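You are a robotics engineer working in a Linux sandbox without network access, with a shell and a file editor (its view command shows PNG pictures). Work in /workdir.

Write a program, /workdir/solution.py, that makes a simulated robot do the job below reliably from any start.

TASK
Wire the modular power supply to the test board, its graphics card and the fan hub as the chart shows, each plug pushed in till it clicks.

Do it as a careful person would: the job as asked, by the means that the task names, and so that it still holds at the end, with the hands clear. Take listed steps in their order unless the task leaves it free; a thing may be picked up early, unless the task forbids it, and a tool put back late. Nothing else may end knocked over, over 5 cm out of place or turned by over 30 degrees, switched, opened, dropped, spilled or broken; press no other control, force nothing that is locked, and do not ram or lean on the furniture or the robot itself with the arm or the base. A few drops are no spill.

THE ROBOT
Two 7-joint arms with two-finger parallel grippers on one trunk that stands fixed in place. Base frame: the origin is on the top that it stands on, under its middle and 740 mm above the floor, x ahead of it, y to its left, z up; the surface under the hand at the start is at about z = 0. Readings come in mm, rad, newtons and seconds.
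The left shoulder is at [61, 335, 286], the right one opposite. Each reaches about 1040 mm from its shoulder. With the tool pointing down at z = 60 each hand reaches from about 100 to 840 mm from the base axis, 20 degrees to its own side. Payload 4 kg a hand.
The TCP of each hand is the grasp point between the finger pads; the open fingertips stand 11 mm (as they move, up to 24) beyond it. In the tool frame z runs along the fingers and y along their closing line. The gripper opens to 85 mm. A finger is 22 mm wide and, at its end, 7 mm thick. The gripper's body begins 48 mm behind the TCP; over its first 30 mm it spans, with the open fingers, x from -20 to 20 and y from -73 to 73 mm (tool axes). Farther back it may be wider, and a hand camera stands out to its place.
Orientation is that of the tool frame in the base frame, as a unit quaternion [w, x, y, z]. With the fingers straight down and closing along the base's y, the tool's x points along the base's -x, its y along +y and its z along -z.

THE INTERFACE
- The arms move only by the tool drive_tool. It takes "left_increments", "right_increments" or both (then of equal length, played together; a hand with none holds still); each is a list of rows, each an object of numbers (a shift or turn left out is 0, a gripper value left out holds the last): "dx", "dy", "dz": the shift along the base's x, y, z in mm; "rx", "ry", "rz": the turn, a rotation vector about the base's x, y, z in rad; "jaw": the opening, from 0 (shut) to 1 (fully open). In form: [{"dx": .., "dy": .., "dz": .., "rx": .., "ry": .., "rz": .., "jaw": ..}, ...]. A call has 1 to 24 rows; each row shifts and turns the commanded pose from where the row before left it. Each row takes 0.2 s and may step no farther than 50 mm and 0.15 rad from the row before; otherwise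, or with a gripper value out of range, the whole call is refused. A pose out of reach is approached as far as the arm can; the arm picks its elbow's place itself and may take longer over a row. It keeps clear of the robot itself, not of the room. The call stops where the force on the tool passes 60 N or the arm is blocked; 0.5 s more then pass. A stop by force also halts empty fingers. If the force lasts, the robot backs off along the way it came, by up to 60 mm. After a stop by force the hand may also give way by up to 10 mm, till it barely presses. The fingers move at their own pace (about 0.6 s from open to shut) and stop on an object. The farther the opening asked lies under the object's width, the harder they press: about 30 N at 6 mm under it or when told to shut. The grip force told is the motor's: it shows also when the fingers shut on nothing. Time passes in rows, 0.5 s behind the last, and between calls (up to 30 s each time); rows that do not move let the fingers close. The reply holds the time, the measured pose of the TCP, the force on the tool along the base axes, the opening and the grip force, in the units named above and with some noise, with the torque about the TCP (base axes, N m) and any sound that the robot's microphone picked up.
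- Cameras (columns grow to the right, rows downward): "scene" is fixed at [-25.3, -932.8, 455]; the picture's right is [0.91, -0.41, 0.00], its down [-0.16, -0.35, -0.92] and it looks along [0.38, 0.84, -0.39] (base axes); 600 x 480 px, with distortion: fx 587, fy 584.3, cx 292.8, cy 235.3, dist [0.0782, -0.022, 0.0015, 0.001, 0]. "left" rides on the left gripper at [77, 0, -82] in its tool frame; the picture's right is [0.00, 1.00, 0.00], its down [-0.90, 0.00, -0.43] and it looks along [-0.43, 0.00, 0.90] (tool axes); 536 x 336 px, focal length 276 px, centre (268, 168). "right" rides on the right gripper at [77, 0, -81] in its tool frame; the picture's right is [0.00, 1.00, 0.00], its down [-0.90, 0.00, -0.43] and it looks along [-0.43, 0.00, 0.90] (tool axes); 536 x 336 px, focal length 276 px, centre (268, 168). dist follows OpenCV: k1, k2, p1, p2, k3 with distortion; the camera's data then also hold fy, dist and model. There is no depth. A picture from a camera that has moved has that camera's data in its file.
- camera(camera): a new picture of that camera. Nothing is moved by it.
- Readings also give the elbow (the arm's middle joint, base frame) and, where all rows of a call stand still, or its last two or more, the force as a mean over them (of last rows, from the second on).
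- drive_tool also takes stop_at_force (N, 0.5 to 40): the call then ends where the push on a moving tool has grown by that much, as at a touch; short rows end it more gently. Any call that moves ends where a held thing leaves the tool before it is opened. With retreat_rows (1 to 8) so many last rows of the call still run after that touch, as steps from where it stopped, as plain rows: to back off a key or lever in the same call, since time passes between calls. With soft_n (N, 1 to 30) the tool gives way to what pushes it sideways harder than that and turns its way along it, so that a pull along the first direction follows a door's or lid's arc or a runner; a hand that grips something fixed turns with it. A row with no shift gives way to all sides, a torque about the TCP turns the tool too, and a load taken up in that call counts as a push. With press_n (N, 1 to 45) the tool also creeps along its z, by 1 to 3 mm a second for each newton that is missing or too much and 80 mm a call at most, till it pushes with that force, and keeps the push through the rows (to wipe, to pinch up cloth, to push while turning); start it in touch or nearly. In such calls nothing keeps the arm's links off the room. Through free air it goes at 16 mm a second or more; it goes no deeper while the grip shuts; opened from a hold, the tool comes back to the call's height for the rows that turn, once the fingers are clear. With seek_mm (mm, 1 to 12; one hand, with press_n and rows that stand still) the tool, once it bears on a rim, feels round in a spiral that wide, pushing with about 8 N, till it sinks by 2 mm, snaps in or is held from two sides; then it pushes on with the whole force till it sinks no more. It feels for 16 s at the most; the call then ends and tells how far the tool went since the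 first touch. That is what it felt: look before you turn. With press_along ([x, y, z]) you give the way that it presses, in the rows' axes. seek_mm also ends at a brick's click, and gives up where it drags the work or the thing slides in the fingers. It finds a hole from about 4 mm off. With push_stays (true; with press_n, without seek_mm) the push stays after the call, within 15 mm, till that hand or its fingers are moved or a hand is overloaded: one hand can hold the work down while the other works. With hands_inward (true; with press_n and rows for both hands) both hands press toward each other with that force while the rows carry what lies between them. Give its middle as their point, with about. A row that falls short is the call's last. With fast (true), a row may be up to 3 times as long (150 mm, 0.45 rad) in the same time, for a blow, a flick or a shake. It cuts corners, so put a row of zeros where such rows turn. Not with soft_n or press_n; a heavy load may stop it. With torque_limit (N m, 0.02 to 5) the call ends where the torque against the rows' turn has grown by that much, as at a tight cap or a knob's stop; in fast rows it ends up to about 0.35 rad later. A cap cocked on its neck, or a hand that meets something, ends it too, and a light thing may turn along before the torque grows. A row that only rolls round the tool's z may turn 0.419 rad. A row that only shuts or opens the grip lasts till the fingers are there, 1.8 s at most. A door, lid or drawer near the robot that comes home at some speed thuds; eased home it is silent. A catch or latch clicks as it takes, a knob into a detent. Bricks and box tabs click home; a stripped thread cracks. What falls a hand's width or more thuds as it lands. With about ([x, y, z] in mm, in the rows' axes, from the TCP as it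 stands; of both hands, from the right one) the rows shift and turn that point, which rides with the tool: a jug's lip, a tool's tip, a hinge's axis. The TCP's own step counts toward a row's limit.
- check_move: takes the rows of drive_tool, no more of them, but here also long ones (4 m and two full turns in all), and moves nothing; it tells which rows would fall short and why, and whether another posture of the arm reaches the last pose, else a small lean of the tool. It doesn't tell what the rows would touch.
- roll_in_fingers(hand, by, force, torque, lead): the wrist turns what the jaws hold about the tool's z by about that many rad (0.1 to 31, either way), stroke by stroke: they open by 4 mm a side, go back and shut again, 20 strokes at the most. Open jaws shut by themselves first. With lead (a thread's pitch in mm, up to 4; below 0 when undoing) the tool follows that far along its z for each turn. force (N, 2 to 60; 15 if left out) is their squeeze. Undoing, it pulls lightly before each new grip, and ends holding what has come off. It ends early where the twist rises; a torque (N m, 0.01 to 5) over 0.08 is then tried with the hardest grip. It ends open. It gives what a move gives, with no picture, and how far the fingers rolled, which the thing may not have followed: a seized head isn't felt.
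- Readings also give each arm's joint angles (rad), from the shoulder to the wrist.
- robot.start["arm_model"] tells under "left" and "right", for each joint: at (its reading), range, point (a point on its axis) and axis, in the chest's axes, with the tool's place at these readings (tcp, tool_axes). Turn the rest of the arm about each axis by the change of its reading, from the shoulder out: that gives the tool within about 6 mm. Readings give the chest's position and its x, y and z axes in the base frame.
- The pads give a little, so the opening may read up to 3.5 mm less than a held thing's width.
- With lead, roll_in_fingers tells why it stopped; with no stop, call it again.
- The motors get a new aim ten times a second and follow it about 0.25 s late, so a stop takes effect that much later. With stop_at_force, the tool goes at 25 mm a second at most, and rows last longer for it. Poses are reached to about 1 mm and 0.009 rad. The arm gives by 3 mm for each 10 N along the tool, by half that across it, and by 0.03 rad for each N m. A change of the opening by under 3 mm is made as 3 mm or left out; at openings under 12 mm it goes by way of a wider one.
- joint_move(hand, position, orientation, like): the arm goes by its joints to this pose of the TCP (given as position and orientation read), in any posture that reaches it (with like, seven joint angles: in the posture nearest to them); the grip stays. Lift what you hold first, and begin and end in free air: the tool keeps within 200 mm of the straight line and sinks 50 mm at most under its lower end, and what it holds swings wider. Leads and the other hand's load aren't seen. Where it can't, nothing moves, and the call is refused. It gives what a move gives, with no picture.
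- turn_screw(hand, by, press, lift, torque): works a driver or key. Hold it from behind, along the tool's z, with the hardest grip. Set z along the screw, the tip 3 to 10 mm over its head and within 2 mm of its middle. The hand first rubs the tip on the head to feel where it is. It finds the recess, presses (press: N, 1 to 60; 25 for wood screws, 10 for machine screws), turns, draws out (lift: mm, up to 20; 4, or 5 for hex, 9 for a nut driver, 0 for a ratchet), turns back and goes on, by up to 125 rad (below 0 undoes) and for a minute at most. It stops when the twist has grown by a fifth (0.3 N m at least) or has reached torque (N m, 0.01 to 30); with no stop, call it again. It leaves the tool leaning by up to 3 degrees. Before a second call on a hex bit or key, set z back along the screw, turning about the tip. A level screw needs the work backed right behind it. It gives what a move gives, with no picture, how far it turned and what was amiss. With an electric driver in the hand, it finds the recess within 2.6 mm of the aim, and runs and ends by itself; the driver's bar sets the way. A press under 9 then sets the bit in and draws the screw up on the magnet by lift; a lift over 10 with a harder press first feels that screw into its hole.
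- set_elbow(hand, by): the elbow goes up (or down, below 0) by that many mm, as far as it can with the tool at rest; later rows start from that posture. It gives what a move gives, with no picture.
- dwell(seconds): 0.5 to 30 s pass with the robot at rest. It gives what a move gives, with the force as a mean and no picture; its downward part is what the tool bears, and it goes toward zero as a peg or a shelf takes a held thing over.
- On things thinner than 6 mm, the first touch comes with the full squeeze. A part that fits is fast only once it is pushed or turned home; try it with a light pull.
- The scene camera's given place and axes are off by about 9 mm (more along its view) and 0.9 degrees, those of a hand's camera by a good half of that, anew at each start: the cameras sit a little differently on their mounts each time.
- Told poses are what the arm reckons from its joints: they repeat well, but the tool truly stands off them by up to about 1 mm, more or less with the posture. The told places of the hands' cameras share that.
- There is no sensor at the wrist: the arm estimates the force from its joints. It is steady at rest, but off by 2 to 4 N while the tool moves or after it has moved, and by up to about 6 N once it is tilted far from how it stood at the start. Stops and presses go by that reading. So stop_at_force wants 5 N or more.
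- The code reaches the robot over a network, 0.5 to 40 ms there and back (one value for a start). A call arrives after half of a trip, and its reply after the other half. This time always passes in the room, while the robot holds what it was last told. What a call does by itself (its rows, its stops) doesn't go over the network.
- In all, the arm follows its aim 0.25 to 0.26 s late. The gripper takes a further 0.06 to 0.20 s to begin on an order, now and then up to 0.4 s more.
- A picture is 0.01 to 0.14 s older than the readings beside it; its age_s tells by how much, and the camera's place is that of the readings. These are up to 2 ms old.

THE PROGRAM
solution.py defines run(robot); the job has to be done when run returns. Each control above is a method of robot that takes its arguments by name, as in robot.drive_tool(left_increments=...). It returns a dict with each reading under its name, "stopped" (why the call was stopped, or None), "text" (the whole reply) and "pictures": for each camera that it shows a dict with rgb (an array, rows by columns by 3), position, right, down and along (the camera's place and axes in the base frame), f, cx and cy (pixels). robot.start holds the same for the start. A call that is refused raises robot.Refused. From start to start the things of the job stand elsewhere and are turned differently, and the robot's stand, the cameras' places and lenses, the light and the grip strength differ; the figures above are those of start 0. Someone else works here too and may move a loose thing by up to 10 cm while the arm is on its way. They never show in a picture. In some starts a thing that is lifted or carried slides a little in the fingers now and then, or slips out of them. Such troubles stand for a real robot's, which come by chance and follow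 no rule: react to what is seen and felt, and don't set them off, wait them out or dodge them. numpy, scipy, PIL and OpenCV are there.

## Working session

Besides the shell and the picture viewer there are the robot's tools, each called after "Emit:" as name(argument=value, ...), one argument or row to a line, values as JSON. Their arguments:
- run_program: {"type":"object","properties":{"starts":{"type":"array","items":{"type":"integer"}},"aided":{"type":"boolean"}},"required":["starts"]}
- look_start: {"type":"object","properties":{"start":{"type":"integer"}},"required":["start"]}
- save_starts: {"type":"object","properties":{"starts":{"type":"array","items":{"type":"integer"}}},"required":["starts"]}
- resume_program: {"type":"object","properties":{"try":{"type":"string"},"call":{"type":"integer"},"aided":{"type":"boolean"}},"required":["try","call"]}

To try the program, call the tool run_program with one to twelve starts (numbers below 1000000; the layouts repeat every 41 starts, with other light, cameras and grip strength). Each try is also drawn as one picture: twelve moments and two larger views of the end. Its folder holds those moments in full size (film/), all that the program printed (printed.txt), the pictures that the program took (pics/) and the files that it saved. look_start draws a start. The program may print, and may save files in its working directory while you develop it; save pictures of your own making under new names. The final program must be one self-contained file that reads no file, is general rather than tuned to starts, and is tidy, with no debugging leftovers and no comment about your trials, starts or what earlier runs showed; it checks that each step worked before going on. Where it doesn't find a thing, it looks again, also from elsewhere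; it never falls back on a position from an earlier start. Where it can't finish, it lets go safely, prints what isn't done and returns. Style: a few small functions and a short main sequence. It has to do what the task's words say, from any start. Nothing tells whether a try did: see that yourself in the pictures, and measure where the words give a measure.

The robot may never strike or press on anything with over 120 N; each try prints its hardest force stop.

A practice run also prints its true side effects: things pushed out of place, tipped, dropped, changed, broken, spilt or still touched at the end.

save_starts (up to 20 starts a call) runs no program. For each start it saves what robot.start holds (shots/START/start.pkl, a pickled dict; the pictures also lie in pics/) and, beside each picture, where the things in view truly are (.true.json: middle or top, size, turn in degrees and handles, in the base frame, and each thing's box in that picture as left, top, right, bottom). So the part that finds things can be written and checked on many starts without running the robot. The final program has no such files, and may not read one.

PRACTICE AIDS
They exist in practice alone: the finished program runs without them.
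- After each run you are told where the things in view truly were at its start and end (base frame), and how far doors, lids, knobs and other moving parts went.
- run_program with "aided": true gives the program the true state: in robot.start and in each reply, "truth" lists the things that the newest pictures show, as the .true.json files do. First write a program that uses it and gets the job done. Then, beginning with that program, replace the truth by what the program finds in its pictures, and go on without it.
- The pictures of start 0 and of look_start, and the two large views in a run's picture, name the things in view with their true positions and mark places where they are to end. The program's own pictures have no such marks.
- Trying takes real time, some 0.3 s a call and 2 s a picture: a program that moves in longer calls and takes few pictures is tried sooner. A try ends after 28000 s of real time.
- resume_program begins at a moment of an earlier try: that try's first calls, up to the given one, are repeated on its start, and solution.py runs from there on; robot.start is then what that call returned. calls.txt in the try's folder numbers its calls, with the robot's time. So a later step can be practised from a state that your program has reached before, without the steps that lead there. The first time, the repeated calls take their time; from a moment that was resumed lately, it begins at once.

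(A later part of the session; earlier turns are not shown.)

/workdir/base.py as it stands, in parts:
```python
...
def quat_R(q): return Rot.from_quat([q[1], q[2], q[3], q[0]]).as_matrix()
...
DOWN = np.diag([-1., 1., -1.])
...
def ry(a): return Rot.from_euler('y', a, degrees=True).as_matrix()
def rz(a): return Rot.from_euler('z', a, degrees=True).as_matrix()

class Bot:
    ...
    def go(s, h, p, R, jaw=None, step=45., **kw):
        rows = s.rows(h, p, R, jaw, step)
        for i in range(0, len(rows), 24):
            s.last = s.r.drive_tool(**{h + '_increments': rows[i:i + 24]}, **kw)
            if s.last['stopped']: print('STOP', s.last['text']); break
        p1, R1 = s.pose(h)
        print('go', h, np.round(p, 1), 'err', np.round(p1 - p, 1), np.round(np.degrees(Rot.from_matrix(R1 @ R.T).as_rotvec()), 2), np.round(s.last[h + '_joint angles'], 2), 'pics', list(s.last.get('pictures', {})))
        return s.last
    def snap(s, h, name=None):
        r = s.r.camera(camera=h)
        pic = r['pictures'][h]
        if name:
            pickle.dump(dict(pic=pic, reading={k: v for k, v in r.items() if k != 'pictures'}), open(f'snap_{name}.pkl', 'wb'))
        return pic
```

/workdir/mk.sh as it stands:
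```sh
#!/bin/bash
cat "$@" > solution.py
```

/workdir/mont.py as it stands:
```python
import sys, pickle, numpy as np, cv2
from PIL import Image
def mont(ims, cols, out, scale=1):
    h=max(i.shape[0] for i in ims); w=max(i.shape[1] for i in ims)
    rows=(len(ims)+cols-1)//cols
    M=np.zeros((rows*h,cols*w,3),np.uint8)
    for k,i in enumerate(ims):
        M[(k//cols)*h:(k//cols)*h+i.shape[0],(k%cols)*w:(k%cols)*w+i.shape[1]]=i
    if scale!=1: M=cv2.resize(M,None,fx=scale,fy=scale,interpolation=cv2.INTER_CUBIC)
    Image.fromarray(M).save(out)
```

View /workdir/v/a.png

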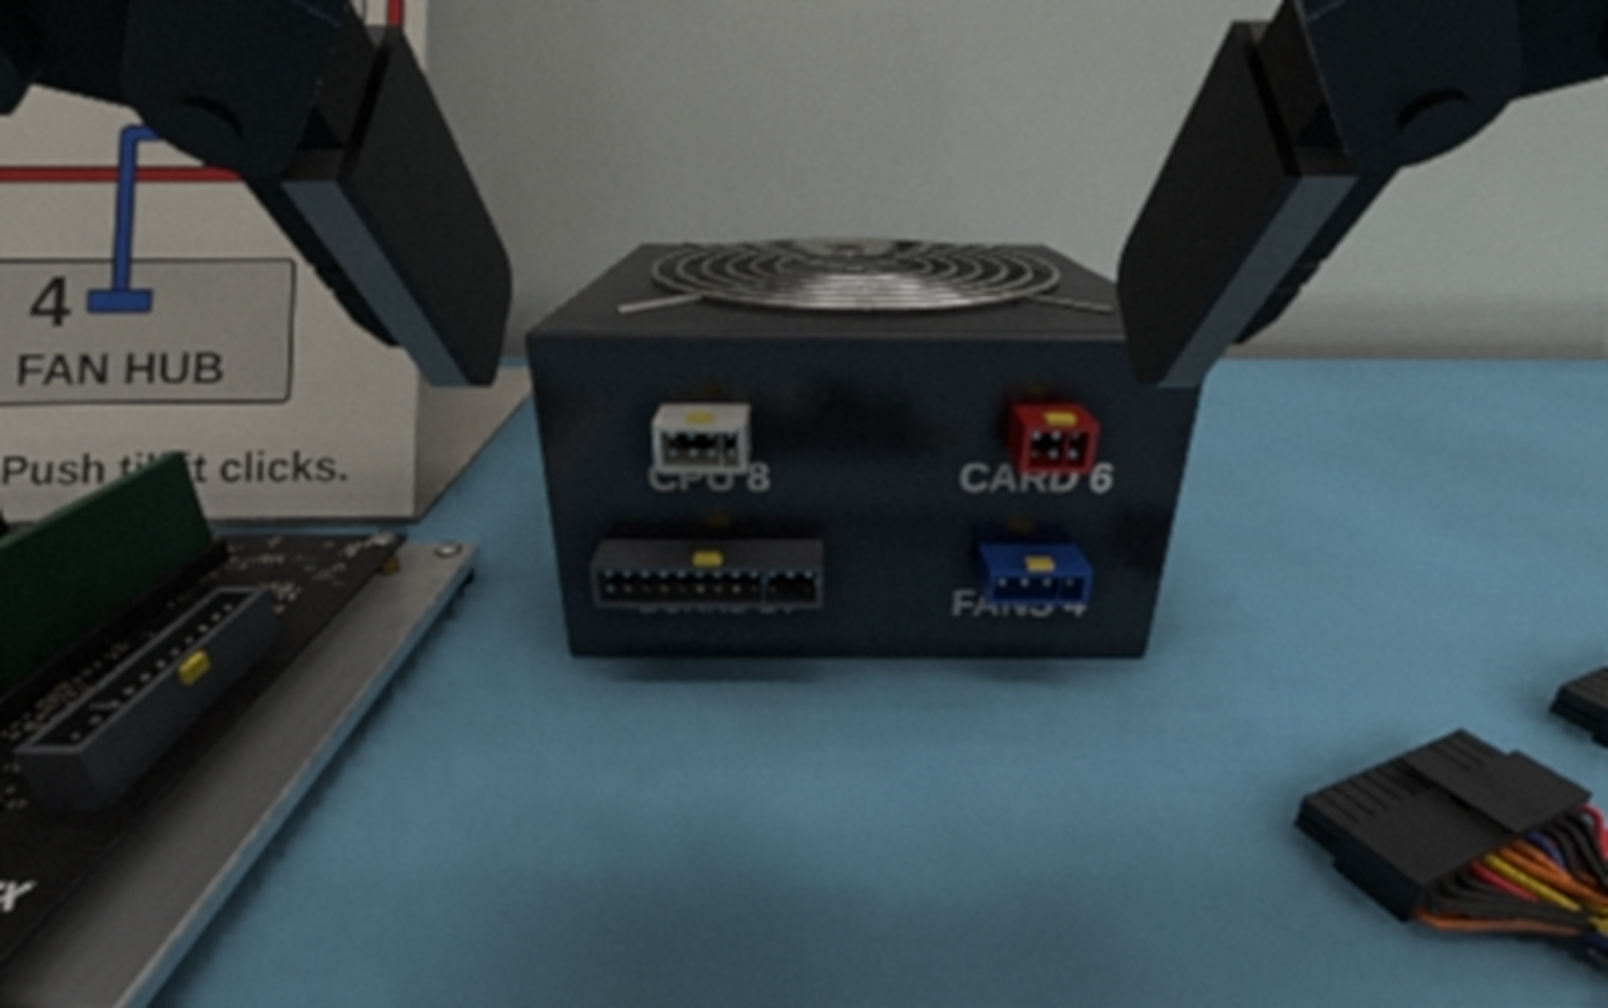

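```bash
cd /workdir; cat > geo.py <<'E'
import numpy as np, pickle, cv2
from PIL import Image
def load(run,n): return pickle.load(open(f'runs/{run}/snap_{n}.pkl','rb'))
def ray(pic,u,v):
    d=np.array(pic['right'])*(u-pic['cx'])/pic['f']+np.array(pic['down'])*(v-pic['cy'])/pic['f']+np.array(pic['along'])
    return np.array(pic['position']),d/np.linalg.norm(d)
def onz(pic,u,v,z):
    o,d=ray(pic,u,v); return o+d*(z-o[2])/d[2]
def tri(obs):
    A=np.zeros((3,3));b=np.zeros(3)
    for pic,u,v in obs:
        o,d=ray(pic,u,v);M=np.eye(3)-np.outer(d,d);A+=M;b+=M@o
    return np.linalg.solve(A,b)
def proj(pic,P):
    q=np.atleast_2d(P)-pic['position'];z=q@pic['along']
    return np.stack([pic['cx']+pic['f']*(q@pic['right'])/z,pic['cy']+pic['f']*(q@pic['down'])/z],-1)
def crop(pic,P,half=40,s=6,gain=1.0):
    u,v=proj(pic,P)[0]
    M=np.array([[s,0,(half-u)*s],[0,s,(half-v)*s]],float)
    im=cv2.warpAffine(pic['rgb'],M,(2*half*s,2*half*s),flags=cv2.INTER_CUBIC)
    if gain!=1: im=(255*(im/255.)**gain).astype(np.uint8)
    return im
E
python3 -c "
from geo import *
R='004_start10'
P={n:load(R,n)['pic'] for n in ['l0','r0','r1','r2','r3','r4']}
def a(n,x,y):
    i=['l0','r0','r1','r2','chart','r3'].index(n)
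    return (P[n],(x-(i%2)*911)/1.7,(y-(i//2)*571)/1.7)
def r4(x,y): return (P['r4'],535-x/3,335-y/3)
print('psu white',tri([a('r1',442,893),a('r2',1053,860),r4(700,418)]))
print('psu red',tri([a('r1',324,895),a('r0',1520,286),r4(1060,418)]))
print('psu blue',tri([a('r1',338,868),a('r2',957,831),r4(1040,565)]))
print('psu 24',tri([a('r1',442,864),a('r2',1093,832),r4(707,558)]))
print('board 24',tri([a('r1',584,821),a('r2',1257,772),r4(193,665)]))
print('board 8',tri([a('r1',745,903),a('r2',1479,880),a('l0',178,300)]))
print('hub',tri([a('r1',379,627),a('r0',1594,52)]))
print('gpu',onz(P['r1'],710/1.7,(685-571)/1.7,100))
"
```

```text
psu white [ 426.54685762 -110.69286981   65.48912169]
psu red [ 426.80447941 -186.37556615   65.77809406]
psu blue [ 424.97185017 -186.57364715   31.33059498]
psu 24 [ 424.49640046 -110.51181906   30.90294565]
board 24 [392.01576901 -12.82259063  25.31892714]
board 8 [454.82926676 114.95035325  30.63747824]
hub [ 269.92844912 -145.50649069   27.01510711]
gpu [295.55115546  17.77284513 100.        ]
```

```bash
cd /workdir; python3 -c "
import pickle
for s in range(0,40,3):
    d=pickle.load(open(f'shots/{s}/start.pkl','rb'))
    for h in ['left','right']:
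        p=d['pictures'][h]; print(s,h,p['rgb'].shape,p['f'],p['cx'],p['cy'],p.get('dist'),(p['position']-d[h+'_position']).round(1),p['along'],end=' | ')
    print()
"
cat >> base.py <<'E'

CAM = np.array([77., 0, -82]); CAMAX = np.array([-0.43, 0, 0.903])
def view(b, h, P, R, d, name, up=0., jaw=None, side=0.):
    tcp = np.array(P, float) - R @ (CAM + d * CAMAX + up * np.array([0.9, 0, 0.43]) + np.array([0, side, 0]))
    b.go(h, tcp, R, jaw)
    b.snap(h, name)
E
cat > survey2.py <<'E'

def run(robot):
    b = Bot(robot)
    b.go('left', [350, 400, 300], DOWN)
    b.go('right', [330, -150, 250], DOWN)
    hub = [270, -145, 27]
    view(b, 'right', hub, DOWN, 130, 'hub0', 20)
    view(b, 'right', hub, ry(25) @ DOWN, 130, 'hub1', 20)
    view(b, 'right', hub, rz(60) @ ry(-10) @ DOWN, 130, 'hub2', 20)
    view(b, 'right', hub, rz(120) @ ry(-10) @ DOWN, 140, 'hub3', 20)
    b.go('right', [330, -150, 200], DOWN)
    psu = [425, -148, 45]
    view(b, 'right', psu, ry(-45) @ DOWN, 160, 'psu0', 20)
    view(b, 'right', psu, rz(25) @ ry(-35) @ DOWN, 160, 'psu1', 20)
    view(b, 'right', psu, ry(-15) @ DOWN, 170, 'psu2', 20)
    view(b, 'right', psu, ry(20) @ DOWN, 170, 'psu3', 20)
    b.go('right', [350, -100, 200], DOWN)
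    s = [392, -8, 25]
    view(b, 'right', s, ry(25) @ DOWN, 170, 'b24_0', 20)
    view(b, 'right', s, rz(90) @ ry(25) @ DOWN, 170, 'b24_1', 20)
    view(b, 'right', s, rz(90) @ ry(-10) @ DOWN, 170, 'b24_2', 20)
    b.go('right', [350, -0, 200], DOWN)
    s = [305, 15, 105]
    view(b, 'right', s, ry(25) @ DOWN, 140, 'gpu0', 20)
    view(b, 'right', s, ry(-20) @ DOWN, 140, 'gpu1', 20)
    view(b, 'right', s, rz(90) @ ry(-20) @ DOWN, 140, 'gpu2', 20)
    b.go('right', [400, 80, 200], DOWN)
    s = [455, 115, 30]
    view(b, 'right', s, ry(10) @ DOWN, 150, 'b8_0', 20)
    view(b, 'right', s, ry(-10) @ DOWN, 150, 'b8_1', 20)
    view(b, 'right', s, rz(90) @ ry(10) @ DOWN, 190, 'b8_2', 20)
    b.go('right', [350, -100, 250], DOWN)
    for nm, h, s, yaw in [('k', 'right', [379, -256, 7], 24), ('b', 'right', [363, -448, 7], -12), ('w', 'left', [350, 267, 7], 11), ('r', 'left', [327, 375, 7], -17)]:
        b.go(h, [s[0], s[1], 150], rz(yaw) @ DOWN)
        view(b, h, s, rz(yaw) @ ry(25) @ DOWN, 125, nm + '0', 0)
        view(b, h, s, rz(yaw) @ ry(-10) @ DOWN, 125, nm + '1', 0)
        a = 90 if h == 'right' else -90
        view(b, h, s, rz(yaw + a) @ ry(-25) @ DOWN, 130, nm + '2', 0)
        b.go(h, [s[0], s[1], 150], rz(yaw + a) @ DOWN)
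E
./mk.sh base.py survey2.py
```

```text
0 left (336, 536, 3) 276.3 268.0 168.0 None [-77.9  -0.5  82.1] [ 0.4309 -0.0014 -0.9024] | 0 right (336, 536, 3) 276.3 268.0 168.0 None [-76.4  -0.5  82. ] [ 0.4309 -0.0012 -0.9023] | 
3 left (336, 536, 3) 276.3 268.0 168.0 None [-76.8   0.8  81.6] [ 0.4326 -0.     -0.9016] | 3 right (336, 536, 3) 276.3 268.0 168.0 None [-77.8   0.   82. ] [ 0.4307  0.0011 -0.9025] | 
6 left (336, 536, 3) 276.3 268.0 168.0 None [-77.5   0.9  82. ] [ 4.307e-01 -7.000e-04 -9.025e-01] | 6 right (336, 536, 3) 276.3 268.0 168.0 None [-77.8  -1.   82. ] [ 4.301e-01 -6.000e-04 -9.028e-01] | 
9 left (336, 536, 3) 276.3 268.0 168.0 None [-76.4  -0.1  79. ] [ 0.4296 -0.0018 -0.9031] | 9 right (336, 536, 3) 276.3 268.0 168.0 None [-76.1  -0.9  82.2] [ 0.4313 -0.0025 -0.9023] | 
12 left (336, 536, 3) 276.3 268.0 168.0 None [-77.6   0.6  82.4] [ 4.297e-01  8.000e-04 -9.030e-01] | 12 right (336, 536, 3) 276.3 268.0 168.0 None [-77.2  -0.7  82.1] [ 4.288e-01 -9.000e-04 -9.034e-01] | 
15 left (336, 536, 3) 276.3 268.0 168.0 None [-76.6   0.9  82.3] [ 4.292e-01 -2.000e-04 -9.032e-01] | 15 right (336, 536, 3) 276.3 268.0 168.0 None [-78.4   0.1  81.7] [ 4.312e-01  1.000e-04 -9.023e-01] | 
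18 left (336, 536, 3) 276.3 268.0 168.0 None [-77.    1.   81.7] [ 4.354e-01  2.000e-04 -9.003e-01] | 18 right (336, 536, 3) 276.3 268.0 168.0 None [-78.1  -0.2  81.9] [ 4.315e-01  3.000e-04 -9.021e-01] | 
21 left (336, 536, 3) 276.3 268.0 168.0 None [-76.8  -0.9  81.9] [ 4.286e-01  5.000e-04 -9.035e-01] | 21 right (336, 536, 3) 276.3 268.0 168.0 None [-76.1   0.3  81.6] [ 4.291e-01  9.000e-04 -9.032e-01] | 
24 left (336, 536, 3) 276.3 268.0 168.0 None [-76.3   0.1  82.3] [ 0.4295  0.0014 -0.903 ] | 24 right (336, 536, 3) 276.3 268.0 168.0 None [-77.6   1.1  81.8] [ 4.315e-01  6.000e-04 -9.021e-01] | 
27 left (336, 536, 3) 276.3 268.0 168.0 None [-76.1   0.6  82.1] [ 0.4295  0.0031 -0.9031] | 27 right (336, 536, 3) 276.3 268.0 168.0 None [-77.9   0.8  81.8] [ 4.326e-01 -3.000e-04 -9.016e-01] | 
30 left (336, 536, 3) 276.3 268.0 168.0 None [-76.9  -1.2  82.1] [ 0.4303  0.0031 -0.9027] | 30 right (336, 536, 3) 276.3 268.0 168.0 None [-76.1   0.2  81.7] [ 4.311e-01 -5.000e-04 -9.023e-01] | 
33 left (336, 536, 3) 276.3 268.0 168.0 None [-77.9  -0.8  82.3] [ 0.4305 -0.0014 -0.9027] | 33 right (336, 536, 3) 276.3 268.0 168.0 None [-75.9  -0.3  81.8] [ 0.4312 -0.0011 -0.9022] | 
36 left (336, 536, 3) 276.3 268.0 168.0 None [-75.5  -0.8  82.3] [ 4.297e-01  6.000e-04 -9.029e-01] | 36 right (336, 536, 3) 276.3 268.0 168.0 None [-76.7   1.   82.1] [ 4.306e-01  3.000e-04 -9.026e-01] | 
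39 left (336, 536, 3) 276.3 268.0 168.0 None [-75.8  -0.9  82. ] [ 4.309e-01  8.000e-04 -9.024e-01] | 39 right (336, 536, 3) 276.3 268.0 168.0 None [-76.4   1.3  82.3] [ 4.298e-01  8.000e-04 -9.030e-01] | 
```

Emit:
run_program(
  starts=[10],
)

```text
start 10: the program ran to its end; ended at 90 s after 73 calls; force stops 0; side effects: none; picture: runs/005_start10/film.png
truly, at the start (base frame, mm): twenty-four-pin power lead middle [310.0, -333.0, 6.0]; black twenty-four-pin plug middle [379.0, -256.0, 7.0], turned -66.0 degrees; black twenty-four-pin plug middle [414.0, -334.0, 7.0], turned -66.0 degrees; eight-pin power lead middle [243.0, 220.0, 4.0]; white eight-pin plug middle [350.0, 267.0, 7.0], turned -79.0 degrees; white eight-pin plug middle [360.0, 216.0, 7.0], turned -79.0 degrees; six-pin power lead middle [218.0, 382.0, 4.0]; red six-pin plug middle [327.0, 375.0, 7.0], turned -107.0 degrees; red six-pin plug middle [313.0, 327.0, 7.0], turned -107.0 degrees; four-pin power lead middle [268.0, -455.0, 3.0]; blue four-pin plug middle [363.0, -448.0, 7.0], turned -102.0 degrees; blue four-pin plug middle [352.0, -501.0, 7.0], turned -102.0 degrees; wiring chart middle [605.0, 217.0, 133.0], turned -88.0 degrees
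truly, at the end (base frame, mm): twenty-four-pin power lead middle [310.0, -333.0, 6.0]; black twenty-four-pin plug middle [379.0, -256.0, 7.0], turned -66.0 degrees; black twenty-four-pin plug middle [414.0, -334.0, 7.0], turned -66.0 degrees; eight-pin power lead middle [243.0, 220.0, 4.0]; white eight-pin plug middle [350.0, 267.0, 7.0], turned -79.0 degrees; white eight-pin plug middle [360.0, 216.0, 7.0], turned -79.0 degrees; six-pin power lead middle [218.0, 382.0, 4.0]; red six-pin plug middle [327.0, 375.0, 7.0], turned -107.0 degrees; red six-pin plug middle [313.0, 327.0, 7.0], turned -107.0 degrees; four-pin power lead middle [268.0, -455.0, 3.0]; blue four-pin plug middle [363.0, -448.0, 7.0], turned -102.0 degrees; blue four-pin plug middle [352.0, -501.0, 7.0], turned -102.0 degrees; wiring chart middle [605.0, 217.0, 133.0], turned -88.0 degrees
.7] [-0.11 -0.11 -0.34] [-0.22  0.88 -1.74  1.79  0.86  1.56  1.52] pics []
go right [ 379 -256  150] err [ 0.  -0.4  0. ] [0.02 0.47 0.24] [-0.63  1.2  -1.83  2.09  1.11  1.6   2.05] pics []
go right [ 410.2 -242.1   25.2] err [-1.7 -0.3  8.1] [ 1.25 -1.84  0.64] [-0.39  1.45 -1.49  1.72  1.15  1.72  2.24] pics []
go right [ 395.  -248.9   41.4] err [ 1.7  0.9 -7.6] [-0.92  1.85 -0.87] [-0.61  1.39 -1.58  2.29  1.56  1.42  1.85] pics []
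go right [ 377.3 -252.2   48. ] err [ 5.9  2.1 -4.5] [ -6.4    2.35 -33.4 ] [-0.62  2.03 -2.26  2.24  1.52  2.05  3.05] pics []
go right [ 379 -256  150] err [  2.2   5.7 -95.3] [ 16.66   5.14 -30.33] [-0.59  1.98 -2.26  2.23  1.48  2.05  3.06] pics []
go right [ 363 -448  150] err [-0.2  0.6 -1. ] [-0.22  0.14 -0.06] [-1.19  1.28 -1.91  2.1   1.15  1.71  1.94] pics []
go right [ 396.4 -455.1   25.2] err [ 0.7  0.7 -0.1] [ 0.19  0.31 -0.03] [-0.98  1.47 -1.47  1.68  1.13  1.73  2.24] pics []
go right [ 380.2 -451.6   41.4] err [-0.3  0.2  0.6] [-0.25 -0.36 -0.12] [-1.23  1.36 -1.6   2.34  1.58  1.4   1.79] pics []
go right [ 363.9 -443.9   48. ] err [ 5.1 -1.6 -1.6] [ -3.43   4.87 -30.7 ] [-1.22  2.04 -2.28  2.26  1.51  2.05  3.06] pics []
go right [ 363 -448  150] err [  4.9   3.7 -92.2] [ 17.12  -6.18 -28.21] [-1.2   1.98 -2.28  2.25  1.47  2.06  3.06] pics []
go left [350 267 150] err [-0.6 -0.6 -0.4] [0.21 0.25 0.25] [-0.59  0.4  -1.03  2.18  0.49  0.81  2.19] pics []
go left [383.5 273.5  25.2] err [-0.3  0.4 -0.6] [-0.24 -0.3  -0.  ] [-0.44  0.99 -0.81  1.83  0.55  1.04  2.31] pics []
go left [367.2 270.3  41.4] err [ 0.2 -0.2  1.5] [-0.08  0.31  0.05] [ 0.17  0.5  -0.13  2.43  1.19  0.15  1.5 ] pics []
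go left [350.8 262.9  48. ] err [ 0.5  0.8 -0.9] [-0.43 -0.01 -0.37] [-0.59  0.64 -0.47  2.41  2.31 -0.23  2.4 ] pics []
go left [350 267 150] err [ 0.  -0.3  0.2] [ 0.12 -0.4   0.12] [ 0.6   0.22  0.46  2.23  3.   -0.72  1.33] pics []
go left [327 375 150] err [-0.7  0.   0.3] [-0.18  0.37  0.32] [ 0.48  0.19  0.75  2.3   2.94 -0.72  0.71] pics []
go left [359.6 365.   25.2] err [ 0.1 -0.4 -1.1] [-0.26 -0.09 -0.02] [ 0.41  0.84  0.6   1.96  2.8  -0.9   0.69] pics []
go left [343.8 369.9  41.4] err [-0.2 -0.1  1. ] [ 0.24 -0.02 -0.3 ] [-0.39  0.5  -0.21  2.52  2.35  0.02  1.31] pics []
go left [325.8 371.   48. ] err [-0.1  0.4  0.5] [ 0.12 -0.16  0.2 ] [-0.69  0.64 -0.25  2.19  2.87 -0.65  2.57] pics []
go left [327 375 150] err [ 0.1 -0.1  0.2] [-0.32  0.05  0.17] [ 0.11  0.16  0.32  2.29  3.05 -0.7   2.14] pics []
```

```bash
cd /workdir; cat runs/005_start10/printed.txt | head -30; python3 -c "
from mont import *
from geo import *
R='005_start10'
L=[('hub%d'%i,[270,-145,27]) for i in range(4)]+[('gpu%d'%i,[305,15,95]) for i in range(3)]+[('b8_%d'%i,[455,115,30]) for i in range(3)]
ims=[crop(load(R,n)['pic'],P,50,4,0.7) for n,P in L]
mont(ims,4,'v/a.png')
"
```

```text
go left [350 400 300] err [0.3 0.5 0.5] [-0.23 -0.23 -0.11] [-1.57  0.26 -1.58  1.86  0.27  1.29  3.06] pics []
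go right [ 330 -150  250] err [-0.3 -0.1 -0.3] [ 0.    0.   -0.11] [-0.46  0.4  -1.39  1.92  0.43  1.18  2.06] pics []
go right [ 309.1 -145.    71. ] err [0.4 0.8 0.1] [-0.34  0.23  0.34] [-0.01  0.65 -0.91  2.24  0.87  0.67  1.61] pics []
go right [ 324.  -145.    50.3] err [-0.5 -0.2  0.1] [ 0.12  0.07 -0.5 ] [-0.17  1.01 -1.    1.87  0.6   1.07  2.03] pics []
go right [ 285.4 -118.3   77.1] err [ 0.4 -0.6  0.7] [ 0.2  -0.12  0.65] [-0.12  0.7  -1.16  2.4   1.29  0.62  2.17] pics []
go right [ 257.5 -123.3   85.3] err [ 1.   0.5 -0.2] [ 0.26  0.21 -0.54] [-0.21  1.4  -1.84  2.34  1.28  1.46  3.06] pics []
go right [ 330 -150  200] err [0.7 0.1 0.5] [ 0.    0.34 -0.11] [-0.39  0.84 -1.68  2.01  0.86  1.36  1.55] pics []
go right [ 393.3 -148.   113.8] err [-4.6  2.1  7.6] [-0.36  4.04 -0.03] [ 0.12  1.14 -1.5   2.53  1.71  1.81  0.52] pics []
go right [ 407.5 -156.2  118.3] err [-16.9  10.5   2.9] [  0.52  -5.82 -23.77] [ 0.11  1.13 -1.5   2.53  1.73  1.78  0.56] pics []
go right [ 425.4 -148.   128. ] err [-0.3  0.1  0.8] [0.21 0.41 0.14] [-0.29  1.17 -1.68  2.1   1.42  1.52  1.31] pics []
go right [ 473.  -148.   112.8] err [ 0.1  0.  -0.7] [0.13 0.28 0.09] [-0.23  1.37 -1.6   1.38  1.05  1.77  1.94] pics []
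go right [ 350 -100  200] err [-0.6  0.2  0.2] [-0.34 -0.69 -0.11] [-0.18  1.03 -1.76  1.89  1.01  1.57  1.38] pics []
go right [445.7  -8.   88.3] err [ 0.1  0.1 -1.5] [0.16 0.65 0.2 ] [ 0.09  1.44 -1.55  1.14  1.01  1.75  1.87] pics []
go right [392.   45.7  88.3] err [ 0.3 -0.3  1. ] [ 0.43  0.08 -0.02] [ 0.52  1.32 -1.35  1.17  1.22  1.9   3.06] pics []
go right [ 3.920e+02 -3.000e-01  1.077e+02] err [-0.3 -0.2  0.1] [ 0.06  0.05 -0.56] [-0.05  1.29 -1.64  1.83  1.32  1.39  2.91] pics []
go right [350   0 200] err [0.1 0.4 0.4] [0.11 0.11 0.11] [ 0.09  0.93 -1.49  1.66  0.93  1.45  1.45] pics []
go right [358.9  15.  138.3] err [-0.9 -0.6 -0.7] [0.05 0.18 0.22] [ 0.11  1.24 -1.44  1.37  0.78  1.57  1.71] pics []
go right [319.6  15.  166.7] err [ 0.4 -0.2  1.4] [-0.23 -0.28 -0.04] [ 0.34  0.78 -1.31  1.94  1.19  1.31  1.01] pics []
go right [305.   29.6 166.7] err [ 1.4 -0.2 -0.8] [-0.05  0.36  0.31] [-0.05  1.14 -1.73  2.02  1.26  1.2   2.7 ] pics []
go right [400  80 200] err [-0.9  0.3 -0.1] [-0.23  0.23 -0.34] [ 0.31  0.98 -1.31  1.32  0.93  1.51  1.61] pics []
go right [495.8 115.   85.8] err [ 0.4 -0.1  1.6] [-0.02 -0.24 -0.23] [ 0.41  1.3  -1.23  0.84  0.98  1.57  1.96] pics []
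go right [474.3 115.   96.4] err [ 0.9  0.1 -1.7] [-0.02  0.02  0.23] [ 0.41  1.12 -1.12  1.3   1.17  1.3   1.58] pics []
go right [455.  145.1 124.4] err [ 2.8 -5.1 -4.2] [  2.4   -2.16 -12.53] [ 0.55  1.35 -1.54  0.88  1.4   1.82  3.06] pics []
go right [ 350 -100  250] err [-0.5  0.1  0.7] [-0.11 -0.11 -0.34] [-0.22  0.88 -1.74  1.79  0.86  1.56  1.52] pics []
go right [ 379 -256  150] err [ 0.  -0.4  0. ] [0.02 0.47 0.24] [-0.63  1.2  -1.83  2.09  1.11  1.6   2.05] pics []
go right [ 410.2 -242.1   25.2] err [-1.7 -0.3  8.1] [ 1.25 -1.84  0.64] [-0.39  1.45 -1.49  1.72  1.15  1.72  2.24] pics []
go right [ 395.  -248.9   41.4] err [ 1.7  0.9 -7.6] [-0.92  1.85 -0.87] [-0.61  1.39 -1.58  2.29  1.56  1.42  1.85] pics []
go right [ 377.3 -252.2   48. ] err [ 5.9  2.1 -4.5] [ -6.4    2.35 -33.4 ] [-0.62  2.03 -2.26  2.24  1.52  2.05  3.05] pics []
go right [ 379 -256  150] err [  2.2   5.7 -95.3] [ 16.66   5.14 -30.33] [-0.59  1.98 -2.26  2.23  1.48  2.05  3.06] pics []
go right [ 363 -448  150] err [-0.2  0.6 -1. ] [-0.22  0.14 -0.06] [-1.19  1.28 -1.91  2.1   1.15  1.71  1.94] pics []
```

View /workdir/v/a.png

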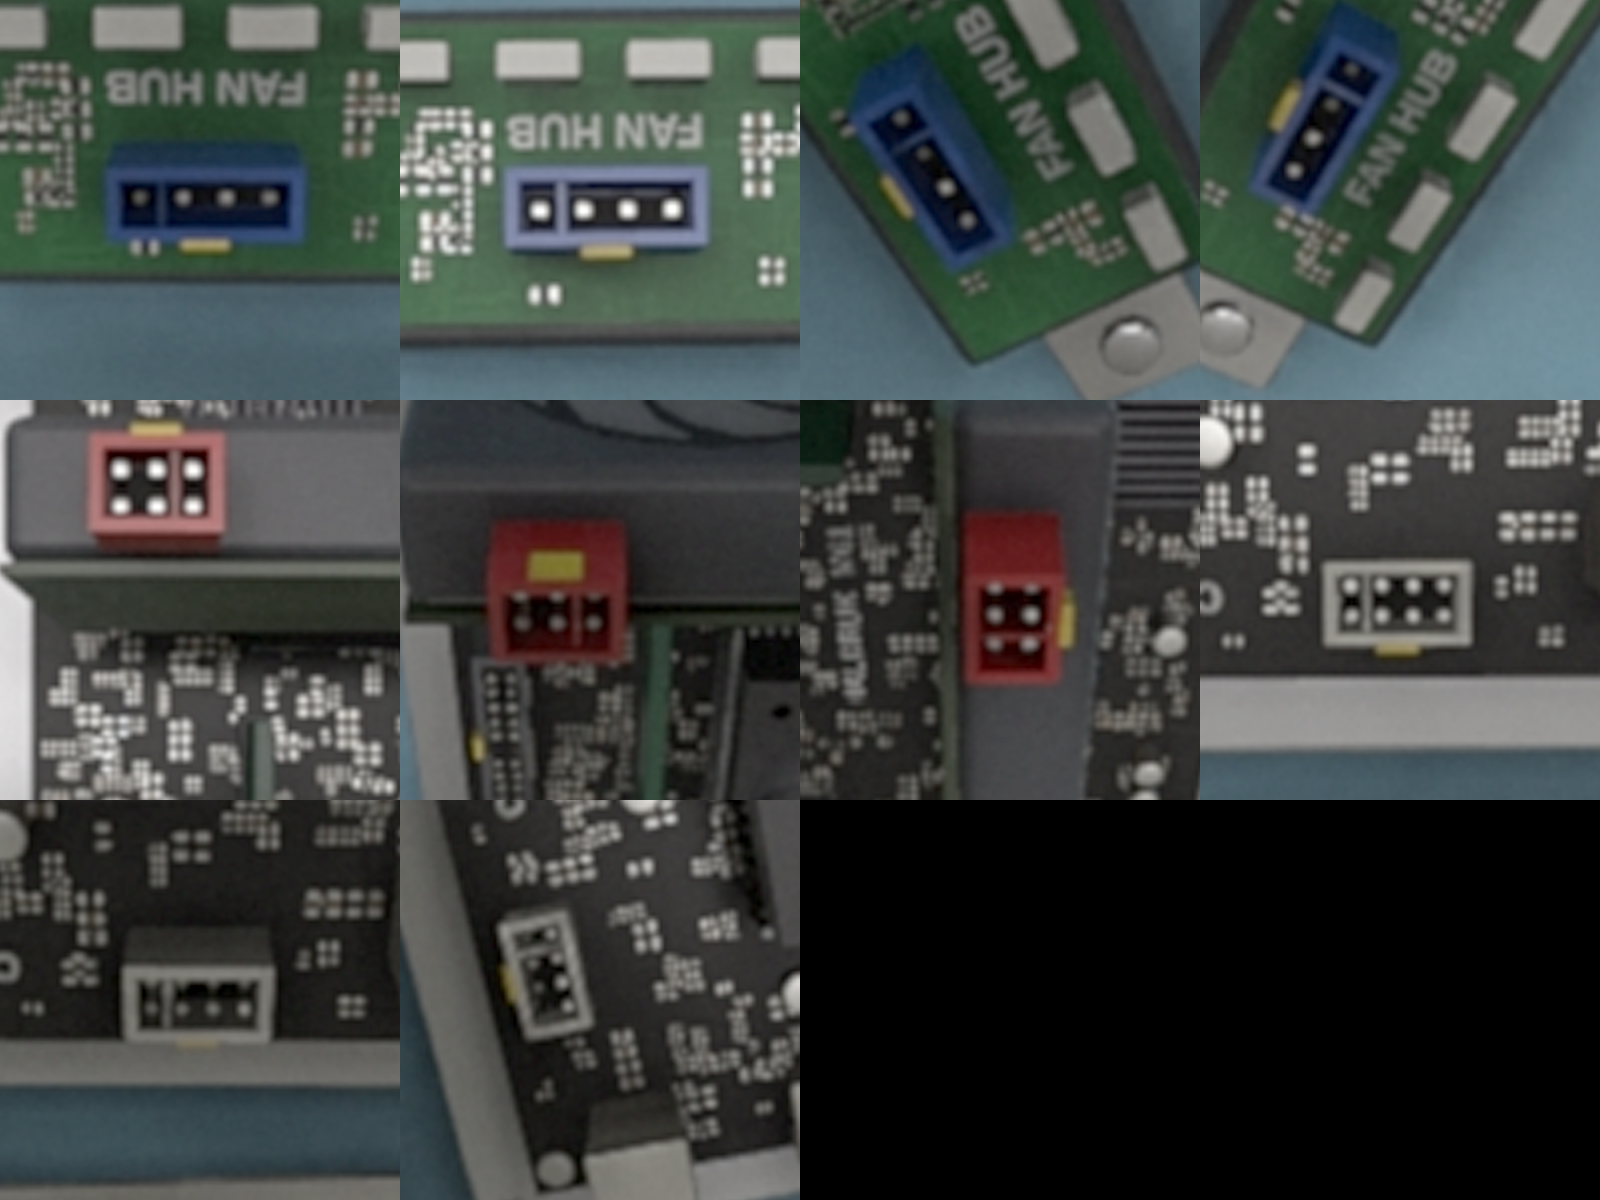

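```bash
cd /workdir; python3 -c "
from mont import *
from geo import *
R='005_start10'
L=[]
for nm,P in [('k',[379,-256,7]),('b',[363,-448,7]),('w',[350,267,7]),('r',[327,375,7])]:
    L+=[(nm+str(i),P) for i in range(3)]
ims=[crop(load(R,n)['pic'],P,*((75,3) if n[0]=='k' else (45,5)),0.6) for n,P in L]
mont(ims,3,'v/a.png')
L=[('psu%d'%i,[425,-148,45]) for i in range(4)]+[('b24_%d'%i,[392,-8,25]) for i in range(3)]
ims=[crop(load(R,n)['pic'],P,*((120,2) if n[0]=='p' else (80,3)),0.6) for n,P in L]
mont(ims,4,'v/b.png')
"
```

```text
(no output)
```

View /workdir/v/a.png

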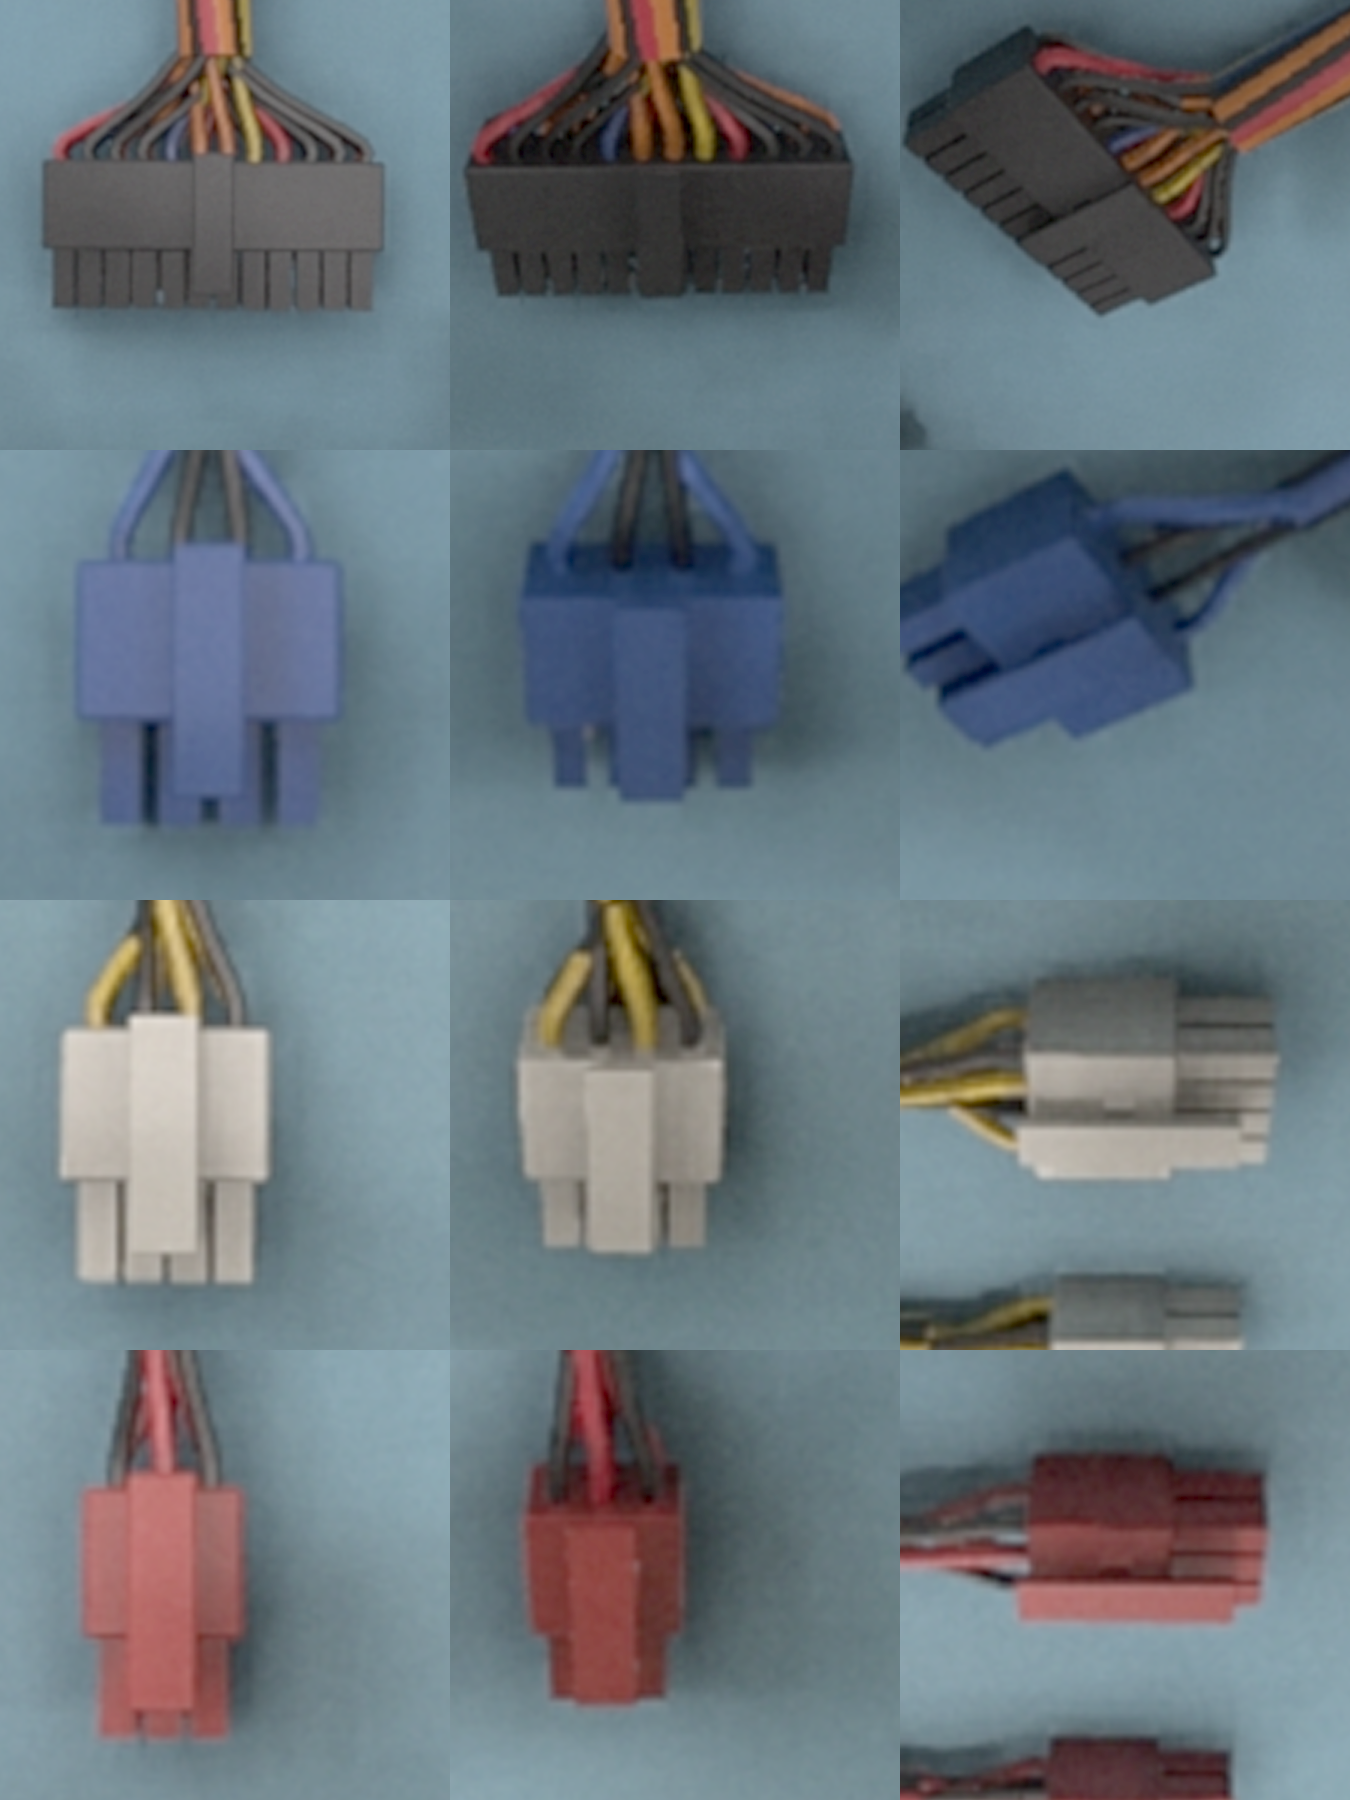

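View /workdir/v/b.png

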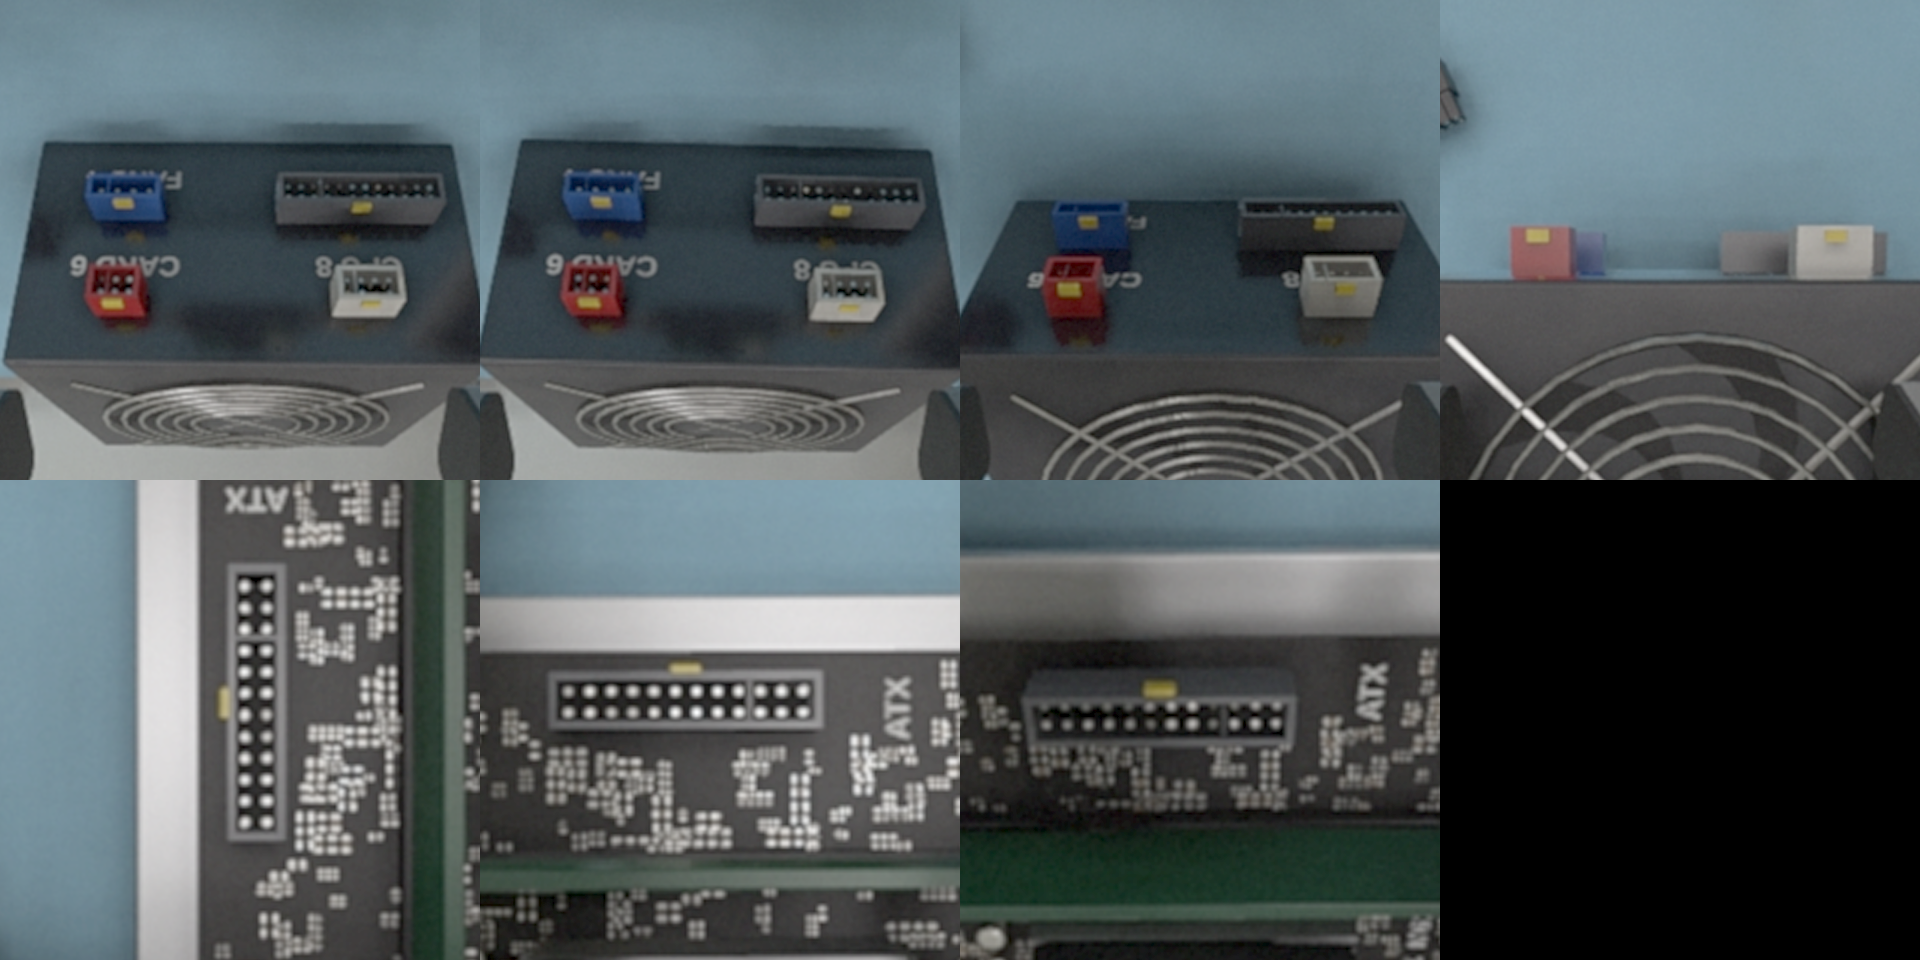

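```bash
cd /workdir; cat > cal1.py <<'E'
from geo import *
from base import quat_R
import glob, time
from scipy.optimize import least_squares
from scipy.spatial.transform import Rotation as Rot
R='005_start10'
names=['hub0','hub1','hub2','hub3','psu0','psu2','psu3','b24_0','b24_1','b24_2','gpu0','gpu1','gpu2','b8_0','b8_1','b8_2']
S=[load(R,n) for n in names]
for n,s in zip(names,S):
    p=s['pic'];r=s['reading'];Rt=quat_R(r['right_orientation'])
    C=np.stack([p['right'],p['down'],p['along']],1)
    print(n,(Rt.T@(p['position']-r['right_position'])).round(2),(Rt.T@C)[:,2].round(4),(Rt.T@C)[:,0].round(4), r['right_position'], r['right_orientation'])
sift=cv2.SIFT_create(3000,contrastThreshold=0.02)
F=[]
for s in S:
    g=cv2.cvtColor(s['pic']['rgb'],cv2.COLOR_RGB2GRAY)
    m=np.zeros_like(g);m[:205]=255;m[:,175:360]=255
    k,d=sift.detectAndCompute(g,m)
    F.append((np.array([x.pt for x in k]),d))
pairs=[]
for i in range(len(S)):
    for j in range(i):
        ms=cv2.BFMatcher().knnMatch(F[i][1],F[j][1],k=2)
        good=[a for a,b in ms if a.distance<0.75*b.distance]
        for a in good: pairs.append((i,j,*F[i][0][a.queryIdx],*F[j][0][a.trainIdx]))
A=np.array(pairs);I=A[:,0].astype(int);J=A[:,1].astype(int)
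Cs=np.array([np.stack([s['pic'][k] for k in ['right','down','along']],1) for s in S]);Ps=np.array([s['pic']['position'] for s in S])
def res(x,sel=slice(None),full=False):
    dR=Rot.from_rotvec(x[3:6]/100).as_matrix();C=Cs@dR;P=Ps+Cs@x[:3]
    f=276.3*(1+x[6]/100) if len(x)>6 else 276.3
    def rays(ix,uv):
        d=np.einsum('nij,nj->ni',C[ix],np.c_[(uv-[268,168])/f,np.ones(len(uv))]);return d/np.linalg.norm(d,axis=1)[:,None]
    a=rays(I[sel],A[sel,2:4]);b=rays(J[sel],A[sel,4:6]);t=P[J[sel]]-P[I[sel]]
    n=np.cross(a,b);nn=np.linalg.norm(n,axis=1)
    gap=(t*n).sum(1)/nn
    da=(np.cross(t,b)*n).sum(1)/nn**2
    if full: return gap,P[I[sel]]+a*da[:,None],nn
    return gap
gap,X,nn=res(np.zeros(6),full=True)
sel=(abs(gap)<12)&(X[:,2]>-15)&(X[:,2]<200)&(nn>0.15)
print(len(A),sel.sum())
for n in (6,7):
    x=np.zeros(n)
    for fs in (3,1,0.3):
        o=least_squares(res,x,args=(sel,),loss='cauchy',f_scale=fs);x=o.x
    print(x.round(2),np.median(abs(res(x,sel))),np.median(abs(gap[sel])))
    if n==6: np.save('cal10r.npy',x)
g=res(x,sel)
for i in range(len(S)):
    for j in range(i):
        m=(I[sel]==i)&(J[sel]==j)
        if m.sum()>15: print(names[i],names[j],m.sum(),np.median(g[m]).round(2),np.median(abs(g[m]-np.median(g[m]))).round(2))
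E
python3 cal1.py; python3 -c "
from mont import *
ims=[]
for s in range(12):
    d=pickle.load(open(f'shots/{s}/start.pkl','rb'))
    im=d['pictures']['right']['rgb'].copy(); cv2.line(im,(0,220),(536,220),(255,255,0),1); cv2.line(im,(160,0),(160,336),(255,255,0),1); cv2.line(im,(376,0),(376,336),(255,255,0),1)
    ims.append(im)
mont(ims,3,'v/a.png')
"
```

```text
Traceback (most recent call last):
  File "/workdir/cal1.py", line 10, in <module>
    p=s['pic'];r=s['reading'];Rt=quat_R(r['right_orientation'])
                                        ~^^^^^^^^^^^^^^^^^^^^^
KeyError: 'right_orientation'
```

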